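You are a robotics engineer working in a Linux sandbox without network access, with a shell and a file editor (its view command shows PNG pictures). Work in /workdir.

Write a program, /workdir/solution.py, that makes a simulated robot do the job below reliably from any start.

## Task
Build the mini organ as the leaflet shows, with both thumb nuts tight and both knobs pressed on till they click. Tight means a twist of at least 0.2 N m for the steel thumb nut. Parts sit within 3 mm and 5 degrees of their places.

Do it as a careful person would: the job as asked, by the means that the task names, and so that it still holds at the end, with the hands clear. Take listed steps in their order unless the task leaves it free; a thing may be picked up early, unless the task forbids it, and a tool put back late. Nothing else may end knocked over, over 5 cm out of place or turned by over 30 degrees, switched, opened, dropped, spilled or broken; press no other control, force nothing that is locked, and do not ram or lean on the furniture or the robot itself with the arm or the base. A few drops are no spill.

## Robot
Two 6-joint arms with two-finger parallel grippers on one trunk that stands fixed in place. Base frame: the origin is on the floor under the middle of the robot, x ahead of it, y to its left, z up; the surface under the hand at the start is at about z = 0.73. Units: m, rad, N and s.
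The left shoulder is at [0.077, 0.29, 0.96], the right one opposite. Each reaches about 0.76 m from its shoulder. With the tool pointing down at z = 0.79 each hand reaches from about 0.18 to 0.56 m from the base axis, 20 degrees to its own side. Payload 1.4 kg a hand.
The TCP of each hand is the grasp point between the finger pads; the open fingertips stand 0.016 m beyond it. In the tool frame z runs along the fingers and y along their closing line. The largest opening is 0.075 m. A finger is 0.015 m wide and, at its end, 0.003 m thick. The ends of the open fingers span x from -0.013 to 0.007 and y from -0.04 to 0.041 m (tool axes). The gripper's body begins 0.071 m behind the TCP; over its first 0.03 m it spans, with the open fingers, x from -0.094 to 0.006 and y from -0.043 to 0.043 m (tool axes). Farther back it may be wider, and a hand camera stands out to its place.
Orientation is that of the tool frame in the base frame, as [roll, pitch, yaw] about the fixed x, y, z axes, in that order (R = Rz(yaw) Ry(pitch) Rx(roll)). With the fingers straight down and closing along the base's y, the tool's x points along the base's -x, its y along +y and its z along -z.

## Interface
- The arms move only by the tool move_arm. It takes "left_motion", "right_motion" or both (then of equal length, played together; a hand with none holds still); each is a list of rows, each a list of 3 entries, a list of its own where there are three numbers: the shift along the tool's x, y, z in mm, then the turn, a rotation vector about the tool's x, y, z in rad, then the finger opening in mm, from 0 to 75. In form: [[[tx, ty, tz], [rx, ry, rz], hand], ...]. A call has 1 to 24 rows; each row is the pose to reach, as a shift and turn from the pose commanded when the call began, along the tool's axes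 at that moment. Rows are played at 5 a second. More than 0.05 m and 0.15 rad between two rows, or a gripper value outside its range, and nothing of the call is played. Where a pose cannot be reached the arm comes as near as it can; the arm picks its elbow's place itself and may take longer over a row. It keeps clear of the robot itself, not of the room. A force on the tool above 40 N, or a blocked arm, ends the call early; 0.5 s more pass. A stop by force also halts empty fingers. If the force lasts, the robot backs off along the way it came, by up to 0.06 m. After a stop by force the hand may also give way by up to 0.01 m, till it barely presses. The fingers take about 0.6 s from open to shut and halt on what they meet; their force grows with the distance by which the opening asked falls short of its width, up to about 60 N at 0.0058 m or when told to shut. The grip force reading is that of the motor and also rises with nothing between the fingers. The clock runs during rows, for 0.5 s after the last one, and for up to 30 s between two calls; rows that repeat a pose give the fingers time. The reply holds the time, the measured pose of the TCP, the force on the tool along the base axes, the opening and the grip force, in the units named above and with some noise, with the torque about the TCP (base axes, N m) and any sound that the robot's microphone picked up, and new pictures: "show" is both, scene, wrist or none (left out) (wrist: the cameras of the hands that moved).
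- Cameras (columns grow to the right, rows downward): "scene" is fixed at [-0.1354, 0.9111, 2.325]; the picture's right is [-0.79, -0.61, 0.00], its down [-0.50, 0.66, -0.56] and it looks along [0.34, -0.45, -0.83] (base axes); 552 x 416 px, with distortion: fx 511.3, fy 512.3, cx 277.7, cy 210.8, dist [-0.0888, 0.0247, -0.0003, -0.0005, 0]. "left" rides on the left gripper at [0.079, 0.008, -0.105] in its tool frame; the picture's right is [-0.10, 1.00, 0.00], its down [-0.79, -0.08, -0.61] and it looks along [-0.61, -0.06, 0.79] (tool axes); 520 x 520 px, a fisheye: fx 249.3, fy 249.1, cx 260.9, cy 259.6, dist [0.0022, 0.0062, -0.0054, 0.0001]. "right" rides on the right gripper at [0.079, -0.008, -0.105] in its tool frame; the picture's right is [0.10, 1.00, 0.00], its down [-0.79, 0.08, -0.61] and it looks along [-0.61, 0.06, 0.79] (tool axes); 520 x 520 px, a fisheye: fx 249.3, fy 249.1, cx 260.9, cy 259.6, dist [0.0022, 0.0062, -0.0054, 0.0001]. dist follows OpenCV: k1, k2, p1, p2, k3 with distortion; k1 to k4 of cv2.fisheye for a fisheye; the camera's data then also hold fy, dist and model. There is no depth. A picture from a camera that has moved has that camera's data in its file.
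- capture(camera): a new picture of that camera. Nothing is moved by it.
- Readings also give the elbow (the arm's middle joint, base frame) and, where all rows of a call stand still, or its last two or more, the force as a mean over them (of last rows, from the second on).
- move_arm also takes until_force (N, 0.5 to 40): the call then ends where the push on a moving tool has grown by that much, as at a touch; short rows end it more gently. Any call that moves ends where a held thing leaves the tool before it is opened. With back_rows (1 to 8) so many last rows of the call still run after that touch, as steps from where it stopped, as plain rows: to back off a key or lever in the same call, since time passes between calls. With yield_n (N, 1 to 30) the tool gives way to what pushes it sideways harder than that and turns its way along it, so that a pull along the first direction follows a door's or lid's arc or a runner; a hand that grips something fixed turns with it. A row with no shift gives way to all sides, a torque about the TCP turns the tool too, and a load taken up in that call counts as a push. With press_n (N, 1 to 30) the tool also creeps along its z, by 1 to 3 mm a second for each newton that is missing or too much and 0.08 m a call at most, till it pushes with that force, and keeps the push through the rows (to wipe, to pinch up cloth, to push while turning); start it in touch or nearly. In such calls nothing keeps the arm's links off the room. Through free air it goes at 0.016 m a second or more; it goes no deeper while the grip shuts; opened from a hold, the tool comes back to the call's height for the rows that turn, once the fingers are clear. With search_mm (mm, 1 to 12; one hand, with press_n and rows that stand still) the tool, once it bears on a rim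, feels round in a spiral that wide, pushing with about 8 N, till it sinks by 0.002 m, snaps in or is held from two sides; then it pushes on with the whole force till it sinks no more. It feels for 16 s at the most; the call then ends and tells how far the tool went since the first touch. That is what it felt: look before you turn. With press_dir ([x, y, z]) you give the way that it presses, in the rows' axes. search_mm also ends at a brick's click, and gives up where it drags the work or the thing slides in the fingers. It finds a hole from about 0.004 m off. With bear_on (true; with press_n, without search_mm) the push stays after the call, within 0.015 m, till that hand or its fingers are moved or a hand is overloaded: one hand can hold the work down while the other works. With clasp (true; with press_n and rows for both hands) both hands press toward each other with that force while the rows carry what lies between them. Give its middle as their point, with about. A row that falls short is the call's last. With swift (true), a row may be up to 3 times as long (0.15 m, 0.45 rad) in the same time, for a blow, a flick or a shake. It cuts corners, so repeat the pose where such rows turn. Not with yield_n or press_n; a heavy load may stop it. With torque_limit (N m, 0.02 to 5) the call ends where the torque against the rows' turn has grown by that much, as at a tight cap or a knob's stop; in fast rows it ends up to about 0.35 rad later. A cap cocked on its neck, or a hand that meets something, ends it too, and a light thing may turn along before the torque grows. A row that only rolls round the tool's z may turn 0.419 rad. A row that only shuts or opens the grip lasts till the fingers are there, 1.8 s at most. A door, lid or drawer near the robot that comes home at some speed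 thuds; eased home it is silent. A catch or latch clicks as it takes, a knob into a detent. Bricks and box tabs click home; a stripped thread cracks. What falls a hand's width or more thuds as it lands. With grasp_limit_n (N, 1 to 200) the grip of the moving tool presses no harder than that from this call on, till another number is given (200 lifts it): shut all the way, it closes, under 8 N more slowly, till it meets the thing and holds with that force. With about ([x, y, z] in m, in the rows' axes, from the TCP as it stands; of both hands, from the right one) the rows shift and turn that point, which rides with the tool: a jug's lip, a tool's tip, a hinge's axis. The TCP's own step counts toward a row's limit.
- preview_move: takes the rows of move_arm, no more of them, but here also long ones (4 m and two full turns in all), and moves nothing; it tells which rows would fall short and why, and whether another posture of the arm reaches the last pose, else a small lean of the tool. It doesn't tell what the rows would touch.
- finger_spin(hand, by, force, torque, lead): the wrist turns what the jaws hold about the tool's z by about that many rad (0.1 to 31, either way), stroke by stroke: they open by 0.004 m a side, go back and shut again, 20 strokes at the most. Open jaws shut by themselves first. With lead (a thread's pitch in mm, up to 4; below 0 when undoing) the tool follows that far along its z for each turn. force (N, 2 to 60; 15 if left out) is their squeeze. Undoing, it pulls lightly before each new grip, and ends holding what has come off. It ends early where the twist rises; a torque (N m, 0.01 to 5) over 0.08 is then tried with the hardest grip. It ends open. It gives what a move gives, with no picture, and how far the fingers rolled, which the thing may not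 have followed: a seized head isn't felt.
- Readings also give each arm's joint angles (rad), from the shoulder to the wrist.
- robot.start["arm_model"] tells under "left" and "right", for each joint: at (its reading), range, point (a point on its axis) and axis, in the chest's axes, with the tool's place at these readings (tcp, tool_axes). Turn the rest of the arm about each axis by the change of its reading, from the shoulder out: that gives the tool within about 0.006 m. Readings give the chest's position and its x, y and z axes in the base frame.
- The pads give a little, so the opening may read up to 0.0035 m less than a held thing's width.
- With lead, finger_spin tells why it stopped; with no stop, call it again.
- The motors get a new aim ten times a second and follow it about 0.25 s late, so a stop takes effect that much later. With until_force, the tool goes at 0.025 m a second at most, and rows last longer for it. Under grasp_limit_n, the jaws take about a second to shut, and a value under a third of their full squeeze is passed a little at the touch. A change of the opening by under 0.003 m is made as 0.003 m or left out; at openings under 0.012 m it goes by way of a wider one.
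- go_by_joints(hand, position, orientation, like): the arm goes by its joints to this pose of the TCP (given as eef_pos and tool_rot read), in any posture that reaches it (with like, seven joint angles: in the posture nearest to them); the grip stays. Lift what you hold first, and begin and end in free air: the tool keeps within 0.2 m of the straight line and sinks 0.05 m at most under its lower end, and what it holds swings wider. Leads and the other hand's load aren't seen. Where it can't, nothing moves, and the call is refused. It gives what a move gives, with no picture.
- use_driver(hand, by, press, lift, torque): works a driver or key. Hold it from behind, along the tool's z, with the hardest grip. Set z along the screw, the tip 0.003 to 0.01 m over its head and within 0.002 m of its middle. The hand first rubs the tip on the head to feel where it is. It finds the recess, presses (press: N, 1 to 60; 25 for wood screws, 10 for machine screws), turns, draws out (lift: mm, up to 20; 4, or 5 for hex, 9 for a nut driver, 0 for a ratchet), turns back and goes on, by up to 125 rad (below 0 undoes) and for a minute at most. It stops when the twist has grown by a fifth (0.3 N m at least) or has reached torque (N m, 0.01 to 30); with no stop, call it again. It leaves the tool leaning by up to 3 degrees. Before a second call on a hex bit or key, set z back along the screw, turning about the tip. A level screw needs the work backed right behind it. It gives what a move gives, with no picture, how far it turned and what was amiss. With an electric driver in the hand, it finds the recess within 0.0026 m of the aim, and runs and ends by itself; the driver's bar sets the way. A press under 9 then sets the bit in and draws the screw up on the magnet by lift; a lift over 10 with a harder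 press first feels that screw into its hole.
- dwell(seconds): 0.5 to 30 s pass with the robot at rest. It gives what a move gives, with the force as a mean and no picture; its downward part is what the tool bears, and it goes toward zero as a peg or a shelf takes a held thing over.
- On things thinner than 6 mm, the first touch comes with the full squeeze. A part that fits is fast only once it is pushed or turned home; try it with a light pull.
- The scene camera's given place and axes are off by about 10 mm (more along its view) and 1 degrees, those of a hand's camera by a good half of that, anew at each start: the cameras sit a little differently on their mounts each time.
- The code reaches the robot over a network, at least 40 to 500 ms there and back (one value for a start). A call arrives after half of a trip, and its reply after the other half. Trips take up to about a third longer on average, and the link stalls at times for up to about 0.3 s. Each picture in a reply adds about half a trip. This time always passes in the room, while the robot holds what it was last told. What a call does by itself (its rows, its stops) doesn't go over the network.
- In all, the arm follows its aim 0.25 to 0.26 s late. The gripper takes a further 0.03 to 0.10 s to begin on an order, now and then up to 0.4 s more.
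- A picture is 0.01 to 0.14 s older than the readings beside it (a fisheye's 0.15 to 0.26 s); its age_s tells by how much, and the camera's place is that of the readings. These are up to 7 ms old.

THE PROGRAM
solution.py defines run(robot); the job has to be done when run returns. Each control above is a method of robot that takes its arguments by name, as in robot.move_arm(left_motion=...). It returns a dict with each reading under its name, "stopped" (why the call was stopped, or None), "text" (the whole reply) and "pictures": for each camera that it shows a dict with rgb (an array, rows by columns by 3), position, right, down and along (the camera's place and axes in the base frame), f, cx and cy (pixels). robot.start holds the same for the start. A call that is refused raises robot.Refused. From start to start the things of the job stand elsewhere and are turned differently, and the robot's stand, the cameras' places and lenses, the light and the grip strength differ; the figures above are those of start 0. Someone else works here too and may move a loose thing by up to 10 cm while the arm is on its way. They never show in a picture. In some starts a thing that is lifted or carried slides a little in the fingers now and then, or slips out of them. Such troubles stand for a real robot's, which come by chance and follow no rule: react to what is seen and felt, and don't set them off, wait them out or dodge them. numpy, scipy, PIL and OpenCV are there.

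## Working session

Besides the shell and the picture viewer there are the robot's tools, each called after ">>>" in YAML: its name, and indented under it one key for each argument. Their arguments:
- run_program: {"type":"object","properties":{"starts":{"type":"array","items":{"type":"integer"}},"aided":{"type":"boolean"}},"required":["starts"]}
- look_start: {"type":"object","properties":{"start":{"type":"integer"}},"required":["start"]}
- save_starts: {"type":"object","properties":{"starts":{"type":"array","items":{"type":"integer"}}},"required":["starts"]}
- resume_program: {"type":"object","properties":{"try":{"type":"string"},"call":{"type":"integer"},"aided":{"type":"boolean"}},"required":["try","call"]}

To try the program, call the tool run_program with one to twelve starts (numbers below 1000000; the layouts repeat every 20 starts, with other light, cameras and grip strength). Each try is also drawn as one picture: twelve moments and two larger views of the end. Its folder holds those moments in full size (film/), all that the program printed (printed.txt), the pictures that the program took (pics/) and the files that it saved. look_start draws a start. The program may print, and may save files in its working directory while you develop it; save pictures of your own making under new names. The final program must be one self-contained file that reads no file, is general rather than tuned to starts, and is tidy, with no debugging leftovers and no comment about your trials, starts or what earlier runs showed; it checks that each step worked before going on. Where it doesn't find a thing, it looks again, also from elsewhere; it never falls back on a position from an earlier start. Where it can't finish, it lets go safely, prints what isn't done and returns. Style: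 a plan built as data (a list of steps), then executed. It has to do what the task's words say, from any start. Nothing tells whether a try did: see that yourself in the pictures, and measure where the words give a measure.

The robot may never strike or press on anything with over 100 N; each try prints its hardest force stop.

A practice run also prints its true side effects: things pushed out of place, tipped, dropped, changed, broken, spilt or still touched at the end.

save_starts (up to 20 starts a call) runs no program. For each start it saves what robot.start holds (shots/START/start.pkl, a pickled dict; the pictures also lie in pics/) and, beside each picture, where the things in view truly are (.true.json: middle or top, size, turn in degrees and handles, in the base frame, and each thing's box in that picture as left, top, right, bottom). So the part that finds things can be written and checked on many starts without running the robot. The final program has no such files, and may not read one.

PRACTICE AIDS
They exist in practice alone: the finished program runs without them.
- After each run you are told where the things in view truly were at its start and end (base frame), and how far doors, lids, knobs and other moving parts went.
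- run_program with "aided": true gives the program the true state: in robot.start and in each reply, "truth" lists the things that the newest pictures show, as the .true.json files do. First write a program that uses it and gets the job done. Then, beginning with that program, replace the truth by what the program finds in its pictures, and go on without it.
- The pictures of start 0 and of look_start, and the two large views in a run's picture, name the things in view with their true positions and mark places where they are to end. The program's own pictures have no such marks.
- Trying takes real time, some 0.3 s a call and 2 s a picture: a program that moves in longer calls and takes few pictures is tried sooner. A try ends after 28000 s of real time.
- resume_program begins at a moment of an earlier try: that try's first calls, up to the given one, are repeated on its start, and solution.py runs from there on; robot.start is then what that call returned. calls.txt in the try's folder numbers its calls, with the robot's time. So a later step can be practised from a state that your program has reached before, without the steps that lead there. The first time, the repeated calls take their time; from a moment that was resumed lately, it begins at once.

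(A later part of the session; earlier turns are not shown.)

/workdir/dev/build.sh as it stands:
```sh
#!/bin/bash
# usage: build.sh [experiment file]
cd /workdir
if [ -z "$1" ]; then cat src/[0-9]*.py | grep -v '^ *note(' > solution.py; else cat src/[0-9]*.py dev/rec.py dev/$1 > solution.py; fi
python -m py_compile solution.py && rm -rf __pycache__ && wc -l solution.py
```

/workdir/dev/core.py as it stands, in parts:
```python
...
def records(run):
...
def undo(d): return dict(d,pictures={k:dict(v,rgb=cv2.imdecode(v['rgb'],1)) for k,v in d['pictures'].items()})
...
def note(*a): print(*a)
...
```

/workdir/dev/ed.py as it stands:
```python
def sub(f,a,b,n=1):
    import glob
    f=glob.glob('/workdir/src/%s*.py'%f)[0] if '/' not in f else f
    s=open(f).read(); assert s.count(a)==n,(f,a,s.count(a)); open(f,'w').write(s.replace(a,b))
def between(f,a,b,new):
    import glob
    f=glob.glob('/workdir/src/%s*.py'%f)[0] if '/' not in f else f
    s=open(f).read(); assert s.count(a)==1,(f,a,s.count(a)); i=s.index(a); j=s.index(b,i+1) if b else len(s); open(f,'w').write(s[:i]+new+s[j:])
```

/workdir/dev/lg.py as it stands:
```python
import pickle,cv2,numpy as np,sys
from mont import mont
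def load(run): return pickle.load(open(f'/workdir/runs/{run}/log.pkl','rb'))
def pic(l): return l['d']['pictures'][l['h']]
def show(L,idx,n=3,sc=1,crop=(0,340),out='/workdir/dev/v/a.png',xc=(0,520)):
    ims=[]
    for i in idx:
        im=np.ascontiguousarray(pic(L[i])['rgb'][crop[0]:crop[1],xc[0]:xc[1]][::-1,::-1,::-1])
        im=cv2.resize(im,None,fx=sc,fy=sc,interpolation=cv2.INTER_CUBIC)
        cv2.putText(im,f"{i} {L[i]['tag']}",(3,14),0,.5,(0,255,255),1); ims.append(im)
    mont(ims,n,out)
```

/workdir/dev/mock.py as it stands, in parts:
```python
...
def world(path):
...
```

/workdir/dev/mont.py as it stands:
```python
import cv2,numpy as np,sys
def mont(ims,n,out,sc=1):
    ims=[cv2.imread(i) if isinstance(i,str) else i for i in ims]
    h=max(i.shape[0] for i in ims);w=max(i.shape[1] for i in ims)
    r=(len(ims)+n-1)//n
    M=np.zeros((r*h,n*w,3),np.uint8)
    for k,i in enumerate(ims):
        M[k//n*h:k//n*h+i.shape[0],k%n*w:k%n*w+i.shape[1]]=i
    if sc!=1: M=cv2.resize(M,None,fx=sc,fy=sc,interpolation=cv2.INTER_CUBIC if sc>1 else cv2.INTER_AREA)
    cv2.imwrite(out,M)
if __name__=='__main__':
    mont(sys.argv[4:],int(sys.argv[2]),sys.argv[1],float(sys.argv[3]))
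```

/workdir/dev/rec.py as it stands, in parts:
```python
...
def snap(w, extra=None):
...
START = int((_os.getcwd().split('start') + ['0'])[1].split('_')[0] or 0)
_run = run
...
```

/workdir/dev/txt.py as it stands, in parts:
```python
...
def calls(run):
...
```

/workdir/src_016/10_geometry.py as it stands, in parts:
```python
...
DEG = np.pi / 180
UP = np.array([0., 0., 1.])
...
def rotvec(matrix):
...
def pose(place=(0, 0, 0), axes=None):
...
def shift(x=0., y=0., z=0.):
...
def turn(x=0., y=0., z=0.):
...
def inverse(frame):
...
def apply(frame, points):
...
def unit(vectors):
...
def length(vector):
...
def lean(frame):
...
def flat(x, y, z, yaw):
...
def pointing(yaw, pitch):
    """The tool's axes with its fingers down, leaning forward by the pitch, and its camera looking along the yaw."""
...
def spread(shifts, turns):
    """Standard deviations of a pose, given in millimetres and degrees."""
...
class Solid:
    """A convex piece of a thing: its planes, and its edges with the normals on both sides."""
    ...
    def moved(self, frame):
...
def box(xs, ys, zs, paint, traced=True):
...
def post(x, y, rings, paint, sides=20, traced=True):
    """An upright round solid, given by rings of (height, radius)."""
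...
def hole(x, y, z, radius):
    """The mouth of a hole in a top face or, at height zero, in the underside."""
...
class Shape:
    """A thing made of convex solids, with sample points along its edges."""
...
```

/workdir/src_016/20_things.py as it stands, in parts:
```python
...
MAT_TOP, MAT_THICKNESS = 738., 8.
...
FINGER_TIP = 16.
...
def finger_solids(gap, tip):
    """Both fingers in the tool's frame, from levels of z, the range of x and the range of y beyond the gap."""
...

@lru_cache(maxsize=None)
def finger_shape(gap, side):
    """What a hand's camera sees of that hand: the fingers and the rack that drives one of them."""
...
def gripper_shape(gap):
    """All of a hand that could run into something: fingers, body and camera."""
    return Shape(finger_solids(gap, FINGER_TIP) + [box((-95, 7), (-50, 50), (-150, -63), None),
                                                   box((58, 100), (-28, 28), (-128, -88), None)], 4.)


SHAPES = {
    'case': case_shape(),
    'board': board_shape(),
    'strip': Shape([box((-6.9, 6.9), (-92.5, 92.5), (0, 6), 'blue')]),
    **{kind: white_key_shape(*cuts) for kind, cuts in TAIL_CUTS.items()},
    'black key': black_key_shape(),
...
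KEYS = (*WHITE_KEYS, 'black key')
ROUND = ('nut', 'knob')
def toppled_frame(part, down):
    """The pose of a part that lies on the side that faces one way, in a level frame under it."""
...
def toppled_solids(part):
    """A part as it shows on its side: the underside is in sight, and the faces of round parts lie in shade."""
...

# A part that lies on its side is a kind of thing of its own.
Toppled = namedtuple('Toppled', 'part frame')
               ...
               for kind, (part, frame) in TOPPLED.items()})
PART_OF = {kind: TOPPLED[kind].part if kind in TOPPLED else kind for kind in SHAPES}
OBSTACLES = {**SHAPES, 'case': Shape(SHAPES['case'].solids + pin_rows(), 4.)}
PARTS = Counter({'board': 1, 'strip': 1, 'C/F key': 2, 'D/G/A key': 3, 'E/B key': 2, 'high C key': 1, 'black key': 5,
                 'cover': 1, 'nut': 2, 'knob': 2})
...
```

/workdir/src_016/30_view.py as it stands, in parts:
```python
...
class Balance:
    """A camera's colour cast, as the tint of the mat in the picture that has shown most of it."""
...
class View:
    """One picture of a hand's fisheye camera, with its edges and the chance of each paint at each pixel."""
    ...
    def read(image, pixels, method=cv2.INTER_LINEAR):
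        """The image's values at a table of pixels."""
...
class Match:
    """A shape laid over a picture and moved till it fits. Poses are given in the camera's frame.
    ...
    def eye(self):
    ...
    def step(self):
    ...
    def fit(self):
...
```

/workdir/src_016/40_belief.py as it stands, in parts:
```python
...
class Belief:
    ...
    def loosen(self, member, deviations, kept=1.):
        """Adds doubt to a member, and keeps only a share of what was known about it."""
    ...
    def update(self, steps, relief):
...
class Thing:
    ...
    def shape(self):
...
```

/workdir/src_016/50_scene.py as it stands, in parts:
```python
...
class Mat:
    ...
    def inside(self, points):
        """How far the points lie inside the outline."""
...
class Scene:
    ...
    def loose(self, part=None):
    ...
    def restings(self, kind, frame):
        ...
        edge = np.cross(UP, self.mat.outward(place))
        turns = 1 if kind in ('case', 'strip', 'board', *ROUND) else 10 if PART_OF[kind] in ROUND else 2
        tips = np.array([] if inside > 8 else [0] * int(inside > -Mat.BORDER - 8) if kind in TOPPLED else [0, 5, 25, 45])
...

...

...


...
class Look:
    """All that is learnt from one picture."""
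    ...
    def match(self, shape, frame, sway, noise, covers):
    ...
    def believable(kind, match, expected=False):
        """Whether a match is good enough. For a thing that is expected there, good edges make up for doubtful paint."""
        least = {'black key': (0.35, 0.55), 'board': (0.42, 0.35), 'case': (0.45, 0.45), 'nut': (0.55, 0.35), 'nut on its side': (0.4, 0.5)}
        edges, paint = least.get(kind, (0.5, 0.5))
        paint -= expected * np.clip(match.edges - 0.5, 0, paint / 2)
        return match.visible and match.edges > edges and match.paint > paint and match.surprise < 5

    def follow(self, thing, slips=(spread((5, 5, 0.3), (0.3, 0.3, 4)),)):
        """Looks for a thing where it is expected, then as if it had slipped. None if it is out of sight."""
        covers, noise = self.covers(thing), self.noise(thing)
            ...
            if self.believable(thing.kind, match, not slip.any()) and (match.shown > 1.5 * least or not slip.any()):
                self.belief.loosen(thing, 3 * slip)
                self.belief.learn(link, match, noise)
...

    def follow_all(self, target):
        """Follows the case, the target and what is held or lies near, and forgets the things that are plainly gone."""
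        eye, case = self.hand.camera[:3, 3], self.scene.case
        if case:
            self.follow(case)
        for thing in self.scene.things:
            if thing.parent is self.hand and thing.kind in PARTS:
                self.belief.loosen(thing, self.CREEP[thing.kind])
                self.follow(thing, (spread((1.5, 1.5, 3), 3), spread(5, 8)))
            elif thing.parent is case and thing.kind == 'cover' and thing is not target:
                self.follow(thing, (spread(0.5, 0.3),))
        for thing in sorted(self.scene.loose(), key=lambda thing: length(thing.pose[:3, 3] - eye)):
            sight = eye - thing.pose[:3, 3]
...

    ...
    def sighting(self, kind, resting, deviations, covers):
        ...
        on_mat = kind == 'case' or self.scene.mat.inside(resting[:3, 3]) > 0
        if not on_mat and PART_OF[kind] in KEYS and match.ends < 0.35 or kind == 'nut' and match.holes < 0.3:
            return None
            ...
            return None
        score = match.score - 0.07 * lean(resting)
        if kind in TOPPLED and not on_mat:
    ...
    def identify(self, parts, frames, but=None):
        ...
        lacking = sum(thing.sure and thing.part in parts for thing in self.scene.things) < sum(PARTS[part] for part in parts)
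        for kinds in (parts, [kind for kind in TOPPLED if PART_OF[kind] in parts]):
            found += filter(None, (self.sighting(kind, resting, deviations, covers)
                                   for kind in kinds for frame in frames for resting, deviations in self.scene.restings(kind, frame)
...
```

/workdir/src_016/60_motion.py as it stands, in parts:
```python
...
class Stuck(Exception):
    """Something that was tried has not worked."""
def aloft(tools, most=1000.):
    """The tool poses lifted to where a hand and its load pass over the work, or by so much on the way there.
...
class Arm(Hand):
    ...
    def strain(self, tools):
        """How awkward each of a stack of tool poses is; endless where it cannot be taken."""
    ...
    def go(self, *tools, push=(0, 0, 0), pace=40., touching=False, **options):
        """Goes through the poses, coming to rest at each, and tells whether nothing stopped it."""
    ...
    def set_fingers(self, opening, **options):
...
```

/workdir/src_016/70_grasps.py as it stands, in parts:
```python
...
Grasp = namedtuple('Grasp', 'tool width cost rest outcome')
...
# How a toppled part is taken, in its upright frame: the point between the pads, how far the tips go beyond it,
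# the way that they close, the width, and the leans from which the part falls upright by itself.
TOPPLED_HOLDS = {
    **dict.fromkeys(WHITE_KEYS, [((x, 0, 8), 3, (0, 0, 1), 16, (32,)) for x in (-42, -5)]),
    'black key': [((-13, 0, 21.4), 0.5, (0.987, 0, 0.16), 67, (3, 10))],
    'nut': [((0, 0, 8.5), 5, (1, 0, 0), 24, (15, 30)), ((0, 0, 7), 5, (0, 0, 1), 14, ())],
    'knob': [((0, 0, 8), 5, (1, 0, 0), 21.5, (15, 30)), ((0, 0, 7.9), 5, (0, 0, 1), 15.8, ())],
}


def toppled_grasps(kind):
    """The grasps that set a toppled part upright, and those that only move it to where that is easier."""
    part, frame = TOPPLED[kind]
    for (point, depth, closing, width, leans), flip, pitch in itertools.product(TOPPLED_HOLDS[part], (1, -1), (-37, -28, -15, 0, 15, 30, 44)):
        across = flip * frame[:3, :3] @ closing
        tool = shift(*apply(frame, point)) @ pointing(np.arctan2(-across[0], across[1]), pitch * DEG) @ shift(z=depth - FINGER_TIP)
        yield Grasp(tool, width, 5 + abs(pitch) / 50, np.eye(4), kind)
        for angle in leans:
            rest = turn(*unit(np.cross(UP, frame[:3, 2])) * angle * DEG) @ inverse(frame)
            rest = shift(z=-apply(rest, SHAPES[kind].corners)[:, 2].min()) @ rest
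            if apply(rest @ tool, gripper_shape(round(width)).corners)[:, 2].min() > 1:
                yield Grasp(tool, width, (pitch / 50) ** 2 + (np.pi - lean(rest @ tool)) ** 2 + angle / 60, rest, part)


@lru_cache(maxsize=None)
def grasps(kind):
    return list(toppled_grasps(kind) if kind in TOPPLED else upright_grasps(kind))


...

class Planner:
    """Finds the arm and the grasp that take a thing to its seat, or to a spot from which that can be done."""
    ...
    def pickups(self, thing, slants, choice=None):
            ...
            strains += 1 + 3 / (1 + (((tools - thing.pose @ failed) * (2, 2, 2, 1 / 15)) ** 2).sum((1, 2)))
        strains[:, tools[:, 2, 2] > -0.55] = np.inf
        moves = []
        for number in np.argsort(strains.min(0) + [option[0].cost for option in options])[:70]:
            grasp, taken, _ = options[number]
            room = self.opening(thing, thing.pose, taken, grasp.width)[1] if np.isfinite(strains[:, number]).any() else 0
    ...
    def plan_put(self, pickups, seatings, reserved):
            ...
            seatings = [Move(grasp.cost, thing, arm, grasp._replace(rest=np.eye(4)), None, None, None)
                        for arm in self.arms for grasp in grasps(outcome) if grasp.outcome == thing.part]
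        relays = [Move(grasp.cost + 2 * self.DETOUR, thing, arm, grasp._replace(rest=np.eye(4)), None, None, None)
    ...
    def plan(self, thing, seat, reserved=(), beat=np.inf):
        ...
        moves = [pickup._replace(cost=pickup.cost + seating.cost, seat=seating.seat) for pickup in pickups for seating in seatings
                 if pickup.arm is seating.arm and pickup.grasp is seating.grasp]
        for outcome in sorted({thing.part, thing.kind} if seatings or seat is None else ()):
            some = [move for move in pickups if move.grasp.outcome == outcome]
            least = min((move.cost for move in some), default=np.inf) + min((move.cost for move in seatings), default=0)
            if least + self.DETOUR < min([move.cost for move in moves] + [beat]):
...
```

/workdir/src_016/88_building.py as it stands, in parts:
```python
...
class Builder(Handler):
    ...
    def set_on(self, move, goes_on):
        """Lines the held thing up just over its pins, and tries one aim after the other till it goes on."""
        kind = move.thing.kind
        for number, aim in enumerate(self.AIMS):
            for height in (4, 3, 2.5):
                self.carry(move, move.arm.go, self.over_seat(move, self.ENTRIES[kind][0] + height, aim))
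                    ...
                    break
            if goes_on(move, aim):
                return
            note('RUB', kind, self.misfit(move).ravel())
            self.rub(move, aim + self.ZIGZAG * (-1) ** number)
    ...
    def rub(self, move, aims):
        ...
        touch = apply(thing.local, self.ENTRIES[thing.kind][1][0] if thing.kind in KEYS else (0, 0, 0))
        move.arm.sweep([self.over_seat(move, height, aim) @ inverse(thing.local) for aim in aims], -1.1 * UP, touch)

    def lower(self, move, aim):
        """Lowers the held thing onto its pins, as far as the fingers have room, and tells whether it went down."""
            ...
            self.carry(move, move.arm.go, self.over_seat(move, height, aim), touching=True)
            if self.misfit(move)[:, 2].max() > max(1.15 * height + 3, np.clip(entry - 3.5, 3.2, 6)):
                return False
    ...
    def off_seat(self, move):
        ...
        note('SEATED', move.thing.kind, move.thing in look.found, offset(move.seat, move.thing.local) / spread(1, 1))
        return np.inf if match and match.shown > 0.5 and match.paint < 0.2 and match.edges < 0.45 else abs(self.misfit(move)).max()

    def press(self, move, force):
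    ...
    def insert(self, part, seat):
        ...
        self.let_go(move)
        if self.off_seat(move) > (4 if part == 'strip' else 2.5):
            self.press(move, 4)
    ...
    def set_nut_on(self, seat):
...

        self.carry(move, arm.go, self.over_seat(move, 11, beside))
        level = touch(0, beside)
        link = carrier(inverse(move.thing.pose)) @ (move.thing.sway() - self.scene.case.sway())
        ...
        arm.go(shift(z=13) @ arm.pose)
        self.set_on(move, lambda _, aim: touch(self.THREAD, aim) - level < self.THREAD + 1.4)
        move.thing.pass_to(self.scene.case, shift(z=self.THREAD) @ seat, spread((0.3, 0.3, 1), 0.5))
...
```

```bash
cd /workdir/dev; cat x5.py; echo -----; cat x6.py; echo ----; cat mk.py; ls w; cat t4.py
```

```text
def experiment(r):
    import re
    rng=np.random.default_rng(START);b=Belief();name='left' if START%2==0 else 'right';a=Arm(r,b,name);out=[]
    t0=_time.time()
    while len(out)<260 and _time.time()-t0<330:
        mode=rng.integers(3)
        yaw=rng.uniform(-np.pi,np.pi) if rng.random()<.5 else rng.uniform(-1.7,1.7);pitch=rng.uniform(-40,45)*DEG*(rng.random()<.8);roll=rng.uniform(-25,25)*DEG*(rng.random()<.4)
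        y=a.side*(rng.uniform(150,460) if mode else rng.uniform(-30,520));z=rng.choice([758,775,800,830,860,890,930])
        Rm=pointing(yaw,pitch)@turn(x=roll)
        xs=np.arange(380,120,-5.);T=np.array([shift(x,y,z)@Rm for x in xs])
        G=gripper_shape(75).points;ok=[]
        for t in T:
            P=apply(t,G);d=np.linalg.norm(np.c_[(P[:,0]-160).clip(0),(abs(P[:,1])-430).clip(0),(P[:,2]-860).clip(0)+(800-P[:,2]).clip(0)],axis=1).min()
            s=np.linalg.norm((P-a.chain.points[0])[P[:,2]>850,:2],axis=1).min()-45
            ok.append(min(d,s))
        ok=np.array(ok)
        if not (ok<40).any() or ok[0]<40: continue
        i=np.argmax(ok<40);T=T[i-1:i+17]
        j=a.chain.solve(T);good=((j>a.chain.limits[:,0]+.03)&(j<a.chain.limits[:,1]-.03)).all(1)
        n=len(good) if good.all() else np.argmin(good)
        if n<8: continue
        T=T[:n];pre=shift(T[0][0,3]+60,y,max(z,900))@Rm
        rows=[[o[:3].tolist(),o[3:].tolist(),75. if rng.random()<2 else 30.] for o in [offset(a.command,t) for t in [pre,*T]]]
        try: d=r.r.preview_move(**{name+'_motion':rows})
        except r.Refused as e: note('refused',e);continue
        out.append((name,T,d['text']))
        if len(out)<3: print(d['text'][:900],d.keys())
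    _pk.dump(out,open('pre.pkl','wb'));print(len(out),_time.time()-t0)
-----
def spiral(r0,r1,d0,d1,per=6):
    return [((r*np.cos(n*2*np.pi/per),r*np.sin(n*2*np.pi/per)),d) for n,(r,d) in enumerate(zip(np.linspace(r0,r1,21),np.linspace(d0,d1,21)))]
def zig(a,b,d0,d1,sw=0):
    return [((a*(-1)**(n//2),y)[::-1 if sw else 1],d) for n,(y,d) in enumerate(zip(np.linspace(-b,b,21),np.linspace(d0,d1,21)))]
RUBS=dict(S1=spiral(2,6,2,4),S2=spiral(3,9,2,5),Z1=zig(7,4,2,4),S3=spiral(3,10,5,7))
def trials(w,move,names):
    arm=move.arm;kind=move.thing.kind;entry=w.ENTRIES[kind][0];rg=np.random.default_rng(START)
    for name in names:
        a=rg.uniform(0,6.3);aim=2.6*np.array([np.cos(a),np.sin(a)])*(name!='0')
        for h in (4,3,2.5):
            w.carry(move,arm.go,w.over_seat(move,entry+h,aim))
            if abs(w.misfit(move)[:,:2]-aim).max()<.9: break
        pre=w.misfit(move)[0]
        w.carry(move,arm.go,w.over_seat(move,entry-6,aim),touching=True);m0=w.misfit(move)[0];m1=None
        if m0[2]>entry-3:
            if name=='search':
                d=arm.robot.move_arm(**{arm.name+'_motion':[[[0,0,0],[0,0,0],0]]*3},press_n=6,search_mm=6,press_dir=(arm.pose[:3,:3].T@-UP).tolist(),show='wrist')
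                note('SEARCH',d['text'][:400].replace('\n',' | '));arm.take_reply(d);arm.command=arm.reading;arm.trail=np.zeros(6);w.look(arm)
                note('RESULT',kind,name,aim,pre,m0,w.misfit(move)[0])
                p0=arm.reading;arm.play([arm.command],touching=True);note('still',offset(p0,arm.reading))
                return
            if name in RUBS:
                arm.sweep([w.over_seat(move,entry-d,aim+p)@inverse(move.thing.local) for p,d in RUBS[name]])
                w.carry(move,arm.go,w.over_seat(move,entry-7,aim),touching=True);m1=w.misfit(move)[0]
        note('RESULT',kind,name,aim,pre,m0,m1)
        arm.go(shift(z=entry+7-w.misfit(move)[:,2].mean())@arm.pose,touching=True)
def experiment(r):
    w=Builder(r);plan=make_plan();by={s.name:s for s in plan}
    def do(s):
        note('STEP',s.name);ok=attempt(r,w,s);snap(w);note('OK' if ok else 'FAILED',s.name)
    _find=w.find
    w.__class__.find0=Watcher.find
    w.__class__.find=lambda s,part: sorted(Watcher.find(s,part),key=lambda t:t.pose[0,3]-500*(t is getattr(s.last_move,'thing',0)))[:1]
    def test(w,part,seat,names):
        move=w.bring_over(part,seat);trials(w,move,names)
        if part!='knob': w.set_on(move,w.lower)
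        w.let_go(move);w.off_seat(move)
    for s in plan[:4]: do(s)
    if START%20==1:
        k=min((t for t in w.scene.loose() if t.part in WHITE_KEYS),key=lambda t:t.pose[0,3]).part
        do([s for s in plan if s.arguments and isinstance(s.arguments[0],str) and s.arguments[0]==k][0])
    do(Step('black',test,(*by['put black key 3 on its pins'].arguments,['0','0']+list(RUBS)*2)))
    do(by['put the cover on'])
    do(Step('knob',test,('knob',by['press the left knob on'].arguments[0],['0','0']+list(RUBS)*2+['search'])))
ATTEMPTS=2
----
"""mk.py run:upto ... : replay the survey, save w/<run>.pkl"""
from core import *
cv2.setNumThreads(1)
def job(a):
    name,upto=a.split(':');R=Replay(name.replace('.','_start'));w=Builder(R);sc=w.scene
    for c in R.calls[1:int(upto)+1]:
        d=undo(c[4]);a=w.arms['right_motion' in c[3]];a.take_reply(d);a.command=a.reading
        if not d['pictures'] or not a.reply['pictures']: continue
        sc.surveyed=c[1]>15;w.look(a,search=bool(sc.case))
    for a in w.arms: a.robot=None;a.reply=dict(d,pictures={})
    pickle.dump(w,open('w/%s.pkl'%name,'wb'))
    return name+' '+''.join(str(sum(t.part==k for t in sc.things)) for k in PARTS)+str([(t.kind,t.pose[:2,3].round().tolist(),t.sure) for t in sc.things if t.kind in TOPPLED or not t.sure])
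if __name__=='__main__':
    import multiprocessing as mp
    print('\n'.join(mp.Pool(2).map(job,sys.argv[1:],1)))
0.pkl
011.19.pkl
011.8.pkl
012.18.pkl
012.6.pkl
012.9.pkl
1.pkl
10.pkl
11.pkl
12.pkl
14.pkl
15.pkl
18.pkl
19.pkl
2.pkl
3.pkl
8.pkl
from core import *
def istrue(sc,s,t):
    T=aligned_truth(sc,s);c=apply(t.pose,(t.shape.low+t.shape.high)/2);d=[length(c-x['f'][:3,3]) for x in T];j=int(np.argmin(d))
    if d[j]>14 or t.kind in ROUND: return None
    dy=wrapped(heading(t.pose)-heading(T[j]['f']))/DEG
    if t.kind in('strip','board'): dy=(dy+90)%180-90
    return j,d[j],dy,T[j]['tilt']
def replay(run,s,verbose):
    R=Replay(run);w=Watcher(R);sc=w.scene;t0=time.time();ims=[]
    for c in R.calls[1:]:
        d=undo(c[4]);a=w.arms['right_motion' in c[3]];a.take_reply(d)
        if not d['pictures']: continue
        if c[1]>int(os.environ.get("UPTO",999)): break
        sc.surveyed=c[1]>15;before=list(sc.things);k=w.look(a,search=bool(sc.case))
        for t in sc.things:
            if t not in before and verbose and t in k.matches:
                m=k.matches[t];tr=istrue(sc,s,t)
                if verbose(t,tr):
                    u,v=k.view.project(apply(m.pose,(t.shape.low+t.shape.high)/2));r=28 if t.kind in ROUND else 70;u=np.clip(u,r,520-r);v=np.clip(v,r,520-r)
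                    im=draw(k.view.lens,[m],sc=75/r,crop=(v-r,v+r),xc=(u-r,u+r),label='%d.%d %s t%d'%(s,c[1],t.kind[:4],lean(t.pose)/DEG))
                    cv2.putText(im,'%d %d %d %d %d'%(m.edges*100,m.paint*100,m.clear*100,m.holes*100,m.ends*100 if t.kind.endswith('key') else length(m.eye)),(1,145),0,.4,(0,255,255));ims.append(im)
    txt='';used=set();T=aligned_truth(sc,s)
    for t in sc.things:
        tr=istrue(sc,s,t)
        if tr:
            used.add(tr[0])
            if tr[1]>8 or abs(tr[2])>4 or abs(lean(t.pose)/DEG-tr[3])>5: txt+=' [%s off %.1f yaw %.0f tilt %.0f/%d]'%(t.kind,tr[1],tr[2],lean(t.pose)/DEG,tr[3])
        elif t.kind not in('cover',*ROUND): txt+=' (%s %d %d t%d)'%(t.kind[:5],*t.pose[:2,3],lean(t.pose)/DEG)
    print(s,''.join(str(sum(t.kind==k for t in sc.things)) for k in SHAPES),'%.0fs'%(time.time()-t0),txt,'miss',[(T[j]['name'][6:11],T[j]['centre'][:2],T[j]['tilt']) for j in range(len(T)) if j not in used],'unsure',[(t.kind,*t.pose[:2,3].round().tolist()) for t in sc.things if not t.sure],flush=True)
    return topmap(sc,s,2.5),ims
def job(run): return replay(run,int(run.split('start')[1]),V)
if __name__=='__main__':
    import multiprocessing as mp
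    cv2.setNumThreads(1)
    V=eval('lambda t,tr:'+sys.argv[1]);runs=[os.path.basename(r) for p in sys.argv[2:] for r in sorted(glob.glob('/workdir/runs/'+p))]
    res=mp.Pool(2).map(job,runs,1);mont([r[0] for r in res],4,'v/b.png');ims=[i for r in res for i in r[1]]
    if ims: mont(ims[:84],12,'v/a.png')
```

```bash
cd /workdir/dev; cat > e30.py <<'E'
from ed import *
# D: the fingers' bases
sub('20','''    """All of a hand that could run into something: fingers, body and camera."""
    return Shape(finger_solids(gap, FINGER_TIP) + [box((-95, 7), (-50, 50), (-150, -63), None),
                                                   box((58, 100), (-28, 28), (-128, -88), None)], 4.)''',
'''    """All of a hand that could run into something."""
    heels = Solid([(x, side * (gap / 2 + y), z) for x, y, z in ((-44, 10, -28), (-44, 24, -63), (-95, 24, -63)) for side in (1, -1)], None)
    body, camera = box((-95, 7), (-50, 50), (-150, -63), None), box((58, 100), (-28, 28), (-128, -88), None)
    return Shape(finger_solids(gap, FINGER_TIP) + [heels, body, camera], 4.)''')
# C: upside-down kinds
between('20','# A part that lies on its side is a kind','PART_OF =','''def upturned_solids(part):
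    """A round part as it shows when it stands upside down."""
    if part == 'knob':
        return [post(0, 0, [(0, 10.75), (15.8, 10.75)], 'white', 32), hole(0, 0, 15.8, 3.05)]
    return [post(0, 0, [(0, 12), (10.95, 12)], None, 16, False), post(0, 0, [(10.95, 12.1), (11, 12.1)], 'grey', 32),
            post(0, 0, [(11, 6), (14, 6)], 'grey', 16, False), hole(0, 0, 14, 3.05)]


# A part that lies on its side or upside down is a kind of thing of its own, which one turn makes another kind.
Toppled = namedtuple('Toppled', 'part frame turned')
TOPPLED = {f'{part} on its {name}': Toppled(part, toppled_frame(part, np.array([0, way, 0])), part)
           for parts, name, way in ((KEYS, 'left side', 1), (KEYS, 'right side', -1), (ROUND, 'side', -1)) for part in parts}
SHAPES.update({kind: Shape([solid.moved(frame) for solid in toppled_solids(part)], 1.5 if part in ROUND else 3.)
               for kind, (part, frame, _) in TOPPLED.items()})
UPTURNED = {part: f'{part} upside down' for part in ROUND}
TOPPLED.update({kind: Toppled(part, shift(z=SHAPES[part].high[2]) @ turn(np.pi), f'{part} on its side') for part, kind in UPTURNED.items()})
SHAPES.update({kind: Shape(upturned_solids(part)) for part, kind in UPTURNED.items()})
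''')
between('70','def toppled_grasps(kind):','@lru_cache','''def toppled_grasps(kind):
    """The grasps that turn a toppled part towards upright, and those that only move it to where that is easier."""
    part, frame, turned = TOPPLED[kind]
    upturned = turned != part
    fall = frame @ inverse(TOPPLED[turned].frame) if upturned else frame
    for (point, depth, closing, width, leans), yaw, pitch in itertools.product(
            TOPPLED_HOLDS[kind if upturned else part], range(0, 360, 30 if upturned else 180), (-37, -28, -15, 0, 15, 30, 44)):
        across = frame[:3, :3] @ closing
        tool = shift(*apply(frame, point)) @ pointing(np.arctan2(-across[0], across[1]) + yaw * DEG, pitch * DEG) @ shift(z=depth - FINGER_TIP)
        yield Grasp(tool, width, 5 + abs(pitch) / 50, np.eye(4), kind)
        for angle in leans:
            rest = turn(*unit(rotvec(fall)) * angle * DEG) @ inverse(turn(z=yaw % 180 * DEG) @ fall)
            rest = shift(z=-apply(rest, SHAPES[kind].corners)[:, 2].min()) @ rest
            if apply(rest @ tool, gripper_shape(round(width)).corners)[:, 2].min() > 1:
                yield Grasp(tool, width, (pitch / 50) ** 2 + (np.pi - lean(rest @ tool)) ** 2 + angle / 60, rest, turned)


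''')
sub('70','''    'knob': [((0, 0, 8), 5, (1, 0, 0), 21.5, (15, 30)), ((0, 0, 7.9), 5, (0, 0, 1), 15.8, ())],
''','''    'knob': [((0, 0, 8), 5, (1, 0, 0), 21.5, (15, 30)), ((0, 0, 7.9), 5, (0, 0, 1), 15.8, ())],
    'nut upside down': [((0, 0, 7), 1, (1, 0, 0), 24, (6, 13))],
    'knob upside down': [((0, 0, 7.8), 2, (1, 0, 0), 21.5, (10, 20))],
''')
sub('70',"and the leans from which the part falls upright by itself.","and the leans from which the part falls on by itself.")
sub('70','''for arm in self.arms for grasp in grasps(outcome) if grasp.outcome == thing.part]''','''for arm in self.arms for grasp in grasps(outcome) if outcome in PARTS or grasp.outcome != outcome]''')
sub('70','''        for outcome in sorted({thing.part, thing.kind} if seatings or seat is None else ()):''','''        for outcome in sorted({move.grasp.outcome for move in pickups if seatings or seat is None}):''')
sub('70','''least = min((move.cost for move in some), default=np.inf) + min(''','''least = min(move.cost for move in some) + min(''')
# E: rolled grasps
sub('70','''        strains[:, tools[:, 2, 2] > -0.55] = np.inf
''','''        strains[:, tools[:, 2, 2] > -0.55] = np.inf
        strains[:, [rolled(taken) and apply(taken, (0, 0, FINGER_TIP))[2] + abs(taken[2, 1]) * grasp.width / 2 > thing.shape.high[2] - 4.5
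                    for grasp, taken, _ in options]] = np.inf
''')
sub('70','''class Planner:''','''def rolled(tool):
    """Whether one finger stands higher than the other, so that it may miss a flat thing or hold it cocked."""
    return abs(tool[2, 1]) > 0.1


class Planner:''')
sub('70','''if pickup.arm is seating.arm and pickup.grasp is seating.grasp]''','''if pickup.arm is seating.arm and pickup.grasp is seating.grasp and not rolled(pickup.taken)]''')
# scene
sub('50','''turns = 1 if kind in ('case', 'strip', 'board', *ROUND) else''','''turns = 1 if kind in ('case', 'strip', 'board', *ROUND, *UPTURNED.values()) else''')
sub('50','''        least = {'black key': (0.35, 0.55), 'board': (0.42, 0.35), 'case': (0.45, 0.45), 'nut': (0.55, 0.35), 'nut on its side': (0.4, 0.5)}
''','''        least = {'black key': (0.35, 0.55), 'board': (0.42, 0.35), 'case': (0.45, 0.45),
                 'nut': (0.55, 0.35), 'nut upside down': (0.55, 0.35), 'nut on its side': (0.4, 0.5)}
''')
sub('50','''match.ends < 0.35 or kind == 'nut' and match.holes < 0.3:''','''match.ends < 0.35 or kind in ('nut', *UPTURNED.values()) and match.holes < 0.3:''')
# B: the cover as the landmark
sub('50','''    def follow(self, thing, slips=(spread((5, 5, 0.3), (0.3, 0.3, 4)),)):
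        """Looks for a thing where it is expected, then as if it had slipped. None if it is out of sight."""''',
'''    def follow(self, thing, slips=(spread((5, 5, 0.3), (0.3, 0.3, 4)),), bearer=None):
        """Looks for a thing where it is expected, then as if it or its bearer had slipped. None if it is out of sight."""''')
sub('50','self.belief.loosen(thing, 3 * slip)','self.belief.loosen(bearer or thing, 3 * slip)')
sub('50','''        if case:
            self.follow(case)
''','''        if case:
            covers = [thing for thing in self.scene.things if thing.parent is case and thing.kind == 'cover' and thing is not target]
            self.follow(covers[0] if covers else case, bearer=case)
''')
sub('50','''            elif thing.parent is case and thing.kind == 'cover' and thing is not target:
                self.follow(thing, (spread(0.5, 0.3),))
''','')
sub('50','"""Follows the case, the target and what is held or lies near, and forgets the things that are plainly gone."""','"""Follows the case or its cover, the target and what is held or lies near, and forgets what is plainly gone."""')
# A: the strip
sub('88','''        """Lines the held thing up just over its pins, and tries one aim after the other till it goes on."""''',
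'''        """Lines the held thing up just over its pins, and tries one aim after the other till it goes on.

        The strip is always rubbed in, since its rails are too low to tell surely whether it rests on them.
        """''')
sub('88','''            if goes_on(move, aim):
                return
            note('RUB\'''','''            if goes_on(move, aim) and kind != 'strip':
                return
            note('RUB\'''')
sub('88','np.clip(entry - 3.5, 3.2, 6)','np.clip(entry - 3.5, 2, 6)')
sub('88','''for aim in aims], -1.1 * UP, touch)
''','''for aim in aims], -1.1 * UP, touch)
        self.belief.loosen(self.scene.case, spread((1.5, 1.5, 0), (0, 0, 0.7)))
''')
sub('88','''        return np.inf if match and match.shown > 0.5 and match.paint < 0.2 and match.edges < 0.45 else abs(self.misfit(move)).max()
''','''        if match and match.shown > 0.5 and match.paint < 0.2 and match.edges < 0.45:
            return np.inf
        return abs(self.misfit(move) * (1, 1, 0.4 if move.thing.kind == 'strip' else 1)).max()
''')
sub('88',"if self.off_seat(move) > (4 if part == 'strip' else 2.5):","if self.off_seat(move) > 2.5:")
# nuts
sub('88','''        self.carry(move, arm.go, self.over_seat(move, 11, beside))
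''','''        def meets_thread(_, wanted):
            aim = wanted - (0.5, 0)
            for number in range(3):
                if number:
                    aim = aim + 0.6 * (wanted - self.misfit(move)[0, :2]).clip(-2, 2)
                    arm.go(self.over_seat(move, 11, aim) @ inverse(move.thing.local), touching=True)
                height = touch(self.THREAD, aim) - level
                if length(self.misfit(move)[0, :2]) > 6:
                    return False
                if height < self.THREAD - 2.2:
                    move.thing.kind = UPTURNED['nut']
                    self.last_move = self.last_move._replace(grasp=move.grasp._replace(outcome=UPTURNED['nut']))
                    raise Stuck('the nut is upside down')
                if height < self.THREAD + 2.2:
                    return True
            return False

        self.carry(move, arm.go, self.over_seat(move, 11, beside))
''')
sub('88','self.set_on(move, lambda _, aim: touch(self.THREAD, aim) - level < self.THREAD + 1.4)','self.set_on(move, meets_thread)')
E
python e30.py; cat > t34.py <<'E'
from core import *
for k in list(TOPPLED)[-6:]+['C/F key on its left side']:
    G=grasps(k);print(k,len(G),sorted({(round(np.arcsin(-g.tool[2,0])/DEG),round(180-lean(g.rest@g.tool)/DEG),round(float(g.cost),1),round(lean(g.rest@TOPPLED[k].frame)/DEG),round(float(apply(g.tool,gripper_shape(round(g.width+7)).corners)[:,2].min()),1)) for g in G if g.outcome!=k}))
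E
python t34.py; SRC=src_016 python - <<'E'
import sys;sys.path.insert(0,'/workdir/dev')
from core import *
for k in list(TOPPLED)[-4:]+['C/F key on its left side']:
    G=grasps(k);print(k,len(G),sorted({(round(np.arcsin(-g.tool[2,0])/DEG),round(180-lean(g.rest@g.tool)/DEG),round(float(g.cost),1),round(lean(g.rest@TOPPLED[k].frame)/DEG)) for g in G if g.outcome!=k}))
E
```

```text
high C key on its right side 36 [(0, 58, 1.6, 32, 8.2), (15, 59, 1.7, 32, 6.6)]
black key on its right side 19 [(-37, 44, 1.3, 10, 1.3), (-37, 51, 1.4, 3, 1.3), (-28, 52, 1.3, 10, 2.0), (44, 37, 1.4, 10, 0.2), (44, 44, 1.4, 3, 0.2)]
nut on its side 36 [(-37, 23, 1.2, 30, 4.8), (-37, 38, 1.2, 15, 4.8), (-28, 32, 1.1, 30, 5.1), (-28, 47, 1.2, 15, 5.1), (-15, 45, 1.2, 30, 5.9), (30, 30, 1.1, 30, 4.6), (44, 16, 1.4, 30, 4.0), (44, 31, 1.3, 15, 4.0)]
knob on its side 36 [(-37, 23, 1.2, 30, 3.4), (-37, 38, 1.2, 15, 3.4), (-28, 32, 1.1, 30, 3.7), (-28, 47, 1.2, 15, 3.7), (-15, 45, 1.2, 30, 4.5), (30, 30, 1.1, 30, 3.2), (44, 16, 1.4, 30, 2.7), (44, 31, 1.3, 15, 2.7)]
nut upside down 114 [(-37, 40, 1.3, 103, 2.8), (-37, 47, 1.3, 96, 2.8), (-28, 49, 1.3, 103, 3.5), (44, 33, 1.3, 103, 1.8), (44, 40, 1.4, 96, 1.8)]
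knob upside down 120 [(-37, 33, 1.2, 110, 3.0), (-37, 43, 1.3, 100, 3.0), (-28, 42, 1.2, 110, 3.6), (30, 40, 1.2, 110, 3.0), (44, 26, 1.3, 110, 2.1), (44, 36, 1.3, 100, 2.1)]
C/F key on its left side 36 [(0, 58, 1.6, 32, 8.2), (15, 59, 1.7, 32, 6.6)]
high C key on its right side 36 [(0, 58, 1.6, 32), (15, 59, 1.7, 32)]
black key on its right side 19 [(-37, 44, 1.3, 10), (-37, 51, 1.4, 3), (-28, 52, 1.3, 10), (44, 37, 1.4, 10), (44, 44, 1.4, 3)]
nut on its side 36 [(-37, 23, 1.2, 30), (-37, 38, 1.2, 15), (-28, 32, 1.1, 30), (-28, 47, 1.2, 15), (-15, 45, 1.2, 30), (30, 30, 1.1, 30), (44, 16, 1.4, 30), (44, 31, 1.3, 15)]
knob on its side 36 [(-37, 23, 1.2, 30), (-37, 38, 1.2, 15), (-28, 32, 1.1, 30), (-28, 47, 1.2, 15), (-15, 45, 1.2, 30), (30, 30, 1.1, 30), (44, 16, 1.4, 30), (44, 31, 1.3, 15)]
C/F key on its left side 36 [(0, 58, 1.6, 32), (15, 59, 1.7, 32)]
```

```bash
cd /workdir/dev; cat > t35.py <<'E'
from core import *
cv2.setNumThreads(1)
part=sys.argv[1]
def job(d):
    run=os.path.basename(d);R=records(run);calls={r[1]:r for r in R if r[0]=='call'};out=[];bal={'left':Balance(),'right':Balance()}
    picks={int(l.split()[0]) for l in open(d+'/notes.txt') if ' pick '+part in l}
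    for r in R:
        if r[0]!='look' or r[1] not in picks: continue
        L=r[4];p=undo(calls[r[1]][4])['pictures'][r[2]];v=View(p,bal[r[2]],L['camera'])
        ts=[t for t in L['things'] if t[0] in(part,part+' upside down') and not t[2]]
        if not ts: continue
        t=min(ts,key=lambda t:length((t[1]-L['tool'])[:2,3]));f=flat(*t[1][:2,3],MAT_TOP,0)
        ms=[Match(v,SHAPES[k],inverse(L['camera'])@f,np.diag(spread((4,4,1.5),(.4,.4,4))**2),[(finger_shape(round(L['gap']),1 if r[2]=='left' else -1),inverse(L['camera'])@L['tool'])]).fit() for k in (part,part+' upside down')]
        out.append((run[2]+run[9:],r[1],t[0][-4:],round(length(ms[0].eye)),*['%.2f'%x for m in ms for x in (m.edges,m.holes,m.score)],round(float(ms[1].score-ms[0].score),2)))
    return out
if __name__=='__main__':
    import multiprocessing as mp
    out=sum(mp.Pool(2).map(job,[d for g in sys.argv[2:] for d in sorted(glob.glob('/workdir/runs/'+g))],1),[])
    out.sort(key=lambda o:-o[-1])
    for o in out[:int(os.environ.get('N',14))]: print(*o)
    print(len(out),np.percentile([o[-1] for o in out],[0,25,50,75]))
E
python t35.py nut '01[36]_start*'; N=5 python t35.py knob '016_start6*'
```

```text
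667 367 nut 165 0.86 1.00 1.89 0.98 1.00 2.00 0.11
668 471 nut 159 0.87 1.00 1.94 0.98 1.00 2.03 0.1
668 470 nut 211 0.92 1.00 1.97 0.98 1.00 2.03 0.06
357 286 nut 159 0.24 0.00 0.76 0.29 0.00 0.81 0.05
667 366 nut 211 0.93 1.00 1.95 0.99 1.00 2.00 0.05
342 454 nut 188 0.72 1.00 1.75 0.77 1.00 1.77 0.01
346 337 nut 206 0.92 1.00 1.86 0.94 1.00 1.87 0.01
343 357 nut 211 0.72 1.00 1.69 0.71 1.00 1.70 0.0
357 334 nut 210 0.43 1.00 1.08 0.44 0.93 1.09 0.0
667 302 nut 203 0.96 1.00 2.06 0.95 1.00 2.05 -0.01
671 441 nut 206 0.95 1.00 1.96 0.95 1.00 1.94 -0.01
354 389 nut 201 0.95 1.00 1.95 0.93 1.00 1.93 -0.02
356 327 nut 215 0.96 1.00 2.04 0.94 1.00 2.02 -0.02
356 328 nut 159 0.96 1.00 2.01 0.93 1.00 1.99 -0.02
112 [-0.26 -0.06 -0.04 -0.03]
661 497 knob 227 0.75 0.50 1.76 0.78 0.02 1.75 -0.01
665 459 knob 172 0.81 0.50 1.84 0.77 0.09 1.73 -0.11
661 482 knob 220 0.85 0.50 1.78 0.79 0.00 1.65 -0.13
664 406 knob 214 0.94 0.50 1.92 0.85 0.27 1.78 -0.14
661 498 knob 173 0.80 0.50 1.81 0.71 0.00 1.65 -0.15
23 [-0.65 -0.21 -0.2  -0.17]
```

```bash
cd /workdir/dev; cat > e31.py <<'E'
from ed import *
sub('50','''        for kinds in (parts, [kind for kind in TOPPLED if PART_OF[kind] in parts]):
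''','''        standing = [*parts, *(UPTURNED[part] for part in parts if part in ROUND and self.scene.surveyed)]
        for kinds in (standing, [kind for kind in TOPPLED if TOPPLED[kind].turned in parts]):
''')
sub('50','score = match.score - 0.07 * lean(resting)','score = match.score - 0.07 * lean(resting) - 0.04 * (kind in UPTURNED.values())')
E
python e31.py; cat > x7.py <<'E'
T_MAX = 2500
_attempt = attempt
def attempt(robot, builder, step):
    note('STEP', step.name)
    if robot.t > T_MAX and 'hands' not in step.name: return False
    ok = _attempt(robot, builder, step); snap(builder)
    if not ok: print('FAILED', step.name); note('FAILED', step.name)
    return True
ATTEMPTS = 4
_rng = np.random.default_rng(START)
DROPS = {'black key': 55, ['nut', 'knob', 'nut'][(START + 1) % 3]: 65, ['D/G/A key', 'board', 'strip', 'E/B key'][START % 4]: [55, 0, 0, 0][START % 4]}
_bring = Builder.fetch
def _fetch(w, part, seat):
    move = _bring(w, part, seat)
    if part in DROPS and w.scene.mat.inside(move.arm.pose[:3, 3]) > 55:
        arm, tilt = move.arm, DROPS[part] * DEG
        tools = [aloft(arm.pose, h) @ shift(z=10) @ turn(x=s * tilt) @ shift(z=-10) for s in (1, -1) for h in [_rng.uniform(45, 60) if tilt else _rng.uniform(60, 100)]]
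        tool = min(tools, key=lambda t: arm.strain(t)[0] + 99 * (w.planner.room(t, 50, w.planner.others(move.thing)) < 3))
        if np.isfinite(arm.strain(tool)[0]) and w.planner.room(tool, 50, w.planner.others(move.thing)) > 3:
            del DROPS[part]; note('DROP', part, tool[:3, 3])
            arm.go(pose(tool[:3, 3], arm.pose), tool); arm.set_fingers(move.grasp.width + 40); arm.go(shift(z=25) @ tool); arm.set_fingers(0)
            w.carry(move, arm.go, move.thing.pose)
    return move
Builder.fetch = _fetch
def upset(w, part):
    rec = Look.reconsider; Look.reconsider = lambda *a: None
    try:
        t = min(w.find(part), key=lambda t: abs(t.pose[0, 3] - 380)); t.kind = UPTURNED[part]
        for _ in range(6):
            if t not in w.scene.things:
                t = next((t for t in w.scene.loose(part) if t.kind.endswith('side')), None)
                if not t: break
                t.local = t.local @ turn(z=np.pi)
            if t.kind == part: break
            move = w.choose([t], None)
            if move and w.pick(move): w.put(move)
    except Stuck as e: note('upset stuck', e)
    finally: Look.reconsider = rec
_plan = make_plan
def make_plan():
    plan = _plan()
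    if START % 3 == 0: plan.insert(-4, Step('upset nut', upset, ('nut',)))
    if START % 3 == 1: plan.insert(-2, Step('upset knob', upset, ('knob',)))
    return plan
def experiment(r): _run(r)
E
(python mock2.py 016.75 016.68 > /tmp/m1.txt 2>&1 &  python mock2.py 016.78 016.71 > /tmp/m2.txt 2>&1; wait); cat /tmp/m1.txt /tmp/m2.txt; for s in 75 78; do grep "cover\|RAKE" /tmp/mock_016.$s.txt | grep "PLAN\|RAKE"; done;  grep PLAN /tmp/mock_016.68.txt | cut -c1-130
```

```text
016.75 left 0 [] calls 550 t 1478 cpu 112 picks 39 ['Trouble with "screw the left thumb nut tight": the nut is upside down', 'Trouble with "screw the right thumb nut tight": the nut is upside down']
016.68 left 0 [] calls 478 t 1312 cpu 110 picks 33 ['Trouble with "screw the left thumb nut tight": the nut is upside down']
016.78 left 0 [] calls 446 t 1186 cpu 65 picks 32 []
016.71 left 0 [] calls 390 t 1047 cpu 59 picks 27 []
PLAN ('cover', [618.0, -254.0], 'right', 'cost 4.9', [0.0, 0.0, 9.0], 'pitch 45', False)
PLAN ('cover', [614.0, -206.0], 'right', 'cost 8.4', [0.0, 0.0, 9.0], 'pitch 45', [384.0, -104.0])
PLAN ('cover', [383.0, -104.0], 'left', 'cost 1.1', [0.0, 0.0, 4.0], 'pitch 20', False)
PLAN ('board', [350.0, -193.0], 'right', 'cost 1.4', [0.0, 0.0, 10.0], 'pitch 30', False)
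PLAN ('strip', [233.0, 73.0], 'left', 'cost 2.3', [0.0, 0.0, 1.0], 'pitch 5', False)
PLAN ('C/F key', [436.0, 312.0], 'left', 'cost 1.2', [-8.0, 3.0, 10.0], 'pitch 5', False)
PLAN ('C/F key', [240.0, 237.0], 'left', 'cost 1.5', [-8.0, 3.0, 11.0], 'pitch -20', False)
PLAN ('D/G/A key', [437.0, 255.0], 'left', 'cost 0.0', [-12.0, 0.0, 4.0], 'pitch 5', False)
PLAN ('D/G/A key', [260.0, 310.0], 'left', 'cost 1.4', [-8.0, 0.0, 10.0], 'pitch -10', False)
PLAN ('D/G/A key', [434.0, 368.0], 'left', 'cost 2.4', [-12.0, 0.0, 5.0], 'pitch 10', [432.0, 304.0])
PLAN ('D/G/A key', [431.0, 304.0], 'left', 'cost 0.0', [-12.0, 0.0, 4.0], 'pitch 5', False)
PLAN ('E/B key', [260.0, 367.0], 'left', 'cost 2.1', [-8.0, -3.0, 10.0], 'pitch -10', False)
PLAN ('E/B key', [433.0, 487.0], 'left', 'cost 2.4', [-12.0, -3.0, 5.0], 'pitch 10', [360.0, 304.0])
PLAN ('E/B key', [360.0, 304.0], 'left', 'cost 0.0', [-12.0, -3.0, 4.0], 'pitch 5', False)
PLAN ('high C key', [435.0, 424.0], 'left', 'cost 1.2', [-8.0, 0.0, 10.0], 'pitch 5', False)
PLAN ('black key', [268.0, -137.0], 'right', 'cost 3.1', [0.0, 0.0, 19.0], 'pitch 20', [336.0, -104.0])
PLAN ('black key', [336.0, -105.0], 'left', 'cost 0.7', [0.0, 0.0, 18.0], 'pitch 5', False)
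PLAN ('black key', [354.0, -295.0], 'right', 'cost 3.0', [0.0, 0.0, 18.0], 'pitch 5', [336.0, -104.0])
PLAN ('black key', [336.0, -105.0], 'left', 'cost 0.7', [0.0, 0.0, 18.0], 'pitch 5', False)
PLAN ('black key', [241.0, -246.0], 'right', 'cost 3.0', [0.0, 0.0, 19.0], 'pitch -20', [264.0, -200.0])
PLAN ('black key', [263.0, -201.0], 'right', 'cost 0.5', [0.0, 0.0, 18.0], 'pitch 10', False)
PLAN ('black key', [216.0, -298.0], 'right', 'cost 2.9', [0.0, 0.0, 20.0], 'pitch -30', [264.0, -200.0])
PLAN ('black key', [263.0, -201.0], 'right', 'cost 0.2', [0.0, 0.0, 18.0], 'pitch 5', False)
PLAN ('black key', [189.0, 113.0], 'left', 'cost 6.7', [-25.0, 0.0, 19.0], 'pitch -20', [264.0, 232.0])
PLAN ('black key', [264.0, 231.0], 'left', 'cost 0.0', [0.0, 0.0, 18.0], 'pitch 5', False)
PLAN ('cover', [476.0, -205.0], 'right', 'cost 1.4', [0.0, 0.0, 4.0], 'pitch 20', False)
PLAN ('nut', [302.0, 412.0], 'left', 'cost 0.0', [0.0, 0.0, 4.0], 'pitch 0', False)
PLAN ('nut upside down', [432.0, 256.0], 'left', 'cost 4.6', [-0.0, 1.0, 6.0], 'pitch 44', [432.0, 280.0])
PLAN ('nut', [185.0, 451.0], 'left', 'cost 5.4', [0.0, 0.0, 8.0], 'pitch -37', [264.0, 304.0])
PLAN ('nut', [264.0, 304.0], 'left', 'cost 0.0', [0.0, 0.0, 4.0], 'pitch 0', False)
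PLAN ('nut on its side', [432.0, 281.0], 'left', 'cost 7.4', [0.0, 2.0, 8.0], 'pitch 30', [432.0, 304.0])
PLAN ('nut', [431.0, 304.0], 'left', 'cost 1.6', [0.0, 0.0, 4.0], 'pitch 0', False)
PLAN ('knob', [270.0, -343.0], 'right', 'cost 2.6', [0.0, 0.0, 4.0], 'pitch 0', [360.0, -104.0])
PLAN ('knob', [360.0, -106.0], 'left', 'cost 0.3', [0.0, 0.0, 4.0], 'pitch 0', False)
PLAN ('knob on its side', [273.0, 522.0], 'left', 'cost 3.6', [-0.0, 1.0, 6.0], 'pitch -15', [312.0, 376.0])
PLAN ('knob', [311.0, 376.0], 'left', 'cost 0.0', [0.0, 0.0, 4.0], 'pitch 0', False)
```

```bash
cd /workdir/dev; cat > t36.py <<'E'
from mock import *
import core
r,w=world(sorted(glob.glob('/workdir/runs/016_start71/snap*'))[0]);START=int(sys.argv[1]);snap=lambda *a:0
exec(open('x7.py').read())
_m=r.move_arm
def mv(**kw):
    d=_m(**kw);fr=sys._getframe()
    names=[]
    while fr: names.append(fr.f_code.co_name);fr=fr.f_back
    return d
plan=make_plan()
for s in [plan[3],plan[13]]+plan[-5:-3]: print(attempt(r,w,s))
print(DROPS)
E
python t36.py 90 2>&1 | grep -v "^pick\|^carry\|^shut\|NUT\|stroke" | cut -c1-140 | tail -40; ./build.sh x7.py; cp -r ../src ../src_017
```

```text
STEP lay the contact strip in
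PLAN ('strip', [219.0, 191.0], 'left', 'cost 2.0', [0.0, -25.0, 3.0], 'pitch -20', False)
DROP strip [247.8 217.9 830.4]
RUB strip [ 0.2  0.4 -1.2 -0.1  0.4 -1.2]
SEATED strip True [0. 0. 0. 0. 0. 0.]
True
STEP put black key 1 on its pins
PLAN ('black key', [235.0, -99.0], 'right', 'cost 3.4', [0.0, 0.0, 19.0], 'pitch -20', [264.0, -32.0])
PLAN ('black key', [264.0, -32.0], 'left', 'cost 0.8', [0.0, 0.0, 18.0], 'pitch 5', False)
DROP black key [268.7 -25.7 820.1]
SEATED black key True [0. 0. 0. 0. 0. 0.]
True
STEP upset nut
PLAN ('nut upside down', [325.0, 566.0], 'left', 'cost 7.0', [-0.0, 1.0, 6.0], 'pitch -37', [312.0, 496.0])
PLAN ('nut on its side', [310.0, 495.0], 'left', 'cost 6.2', [-0.0, 2.0, 8.0], 'pitch -28', [312.0, 496.0])
True
STEP screw the left thumb nut tight
PLAN ('nut', [267.0, 538.0], 'left', 'cost 0.0', [0.0, 0.0, 4.0], 'pitch 0', False)
touch 74.8500709881547 [0.4, -0.5, -0.4]
touch 78.03307494472995 [0.4, -0.5, -0.4]
STROKES left 1.7831853071796022 -1.816814692820385
slow True twist 0.00 gap 23.0 [0.4, -0.5, -0.4]
slow True twist 0.60 gap 23.0 [0.4, -0.5, -0.4]
lean twist 0.60 gap 23.0 turned 0.08
True
{'knob': 65}
2452 solution.py
```

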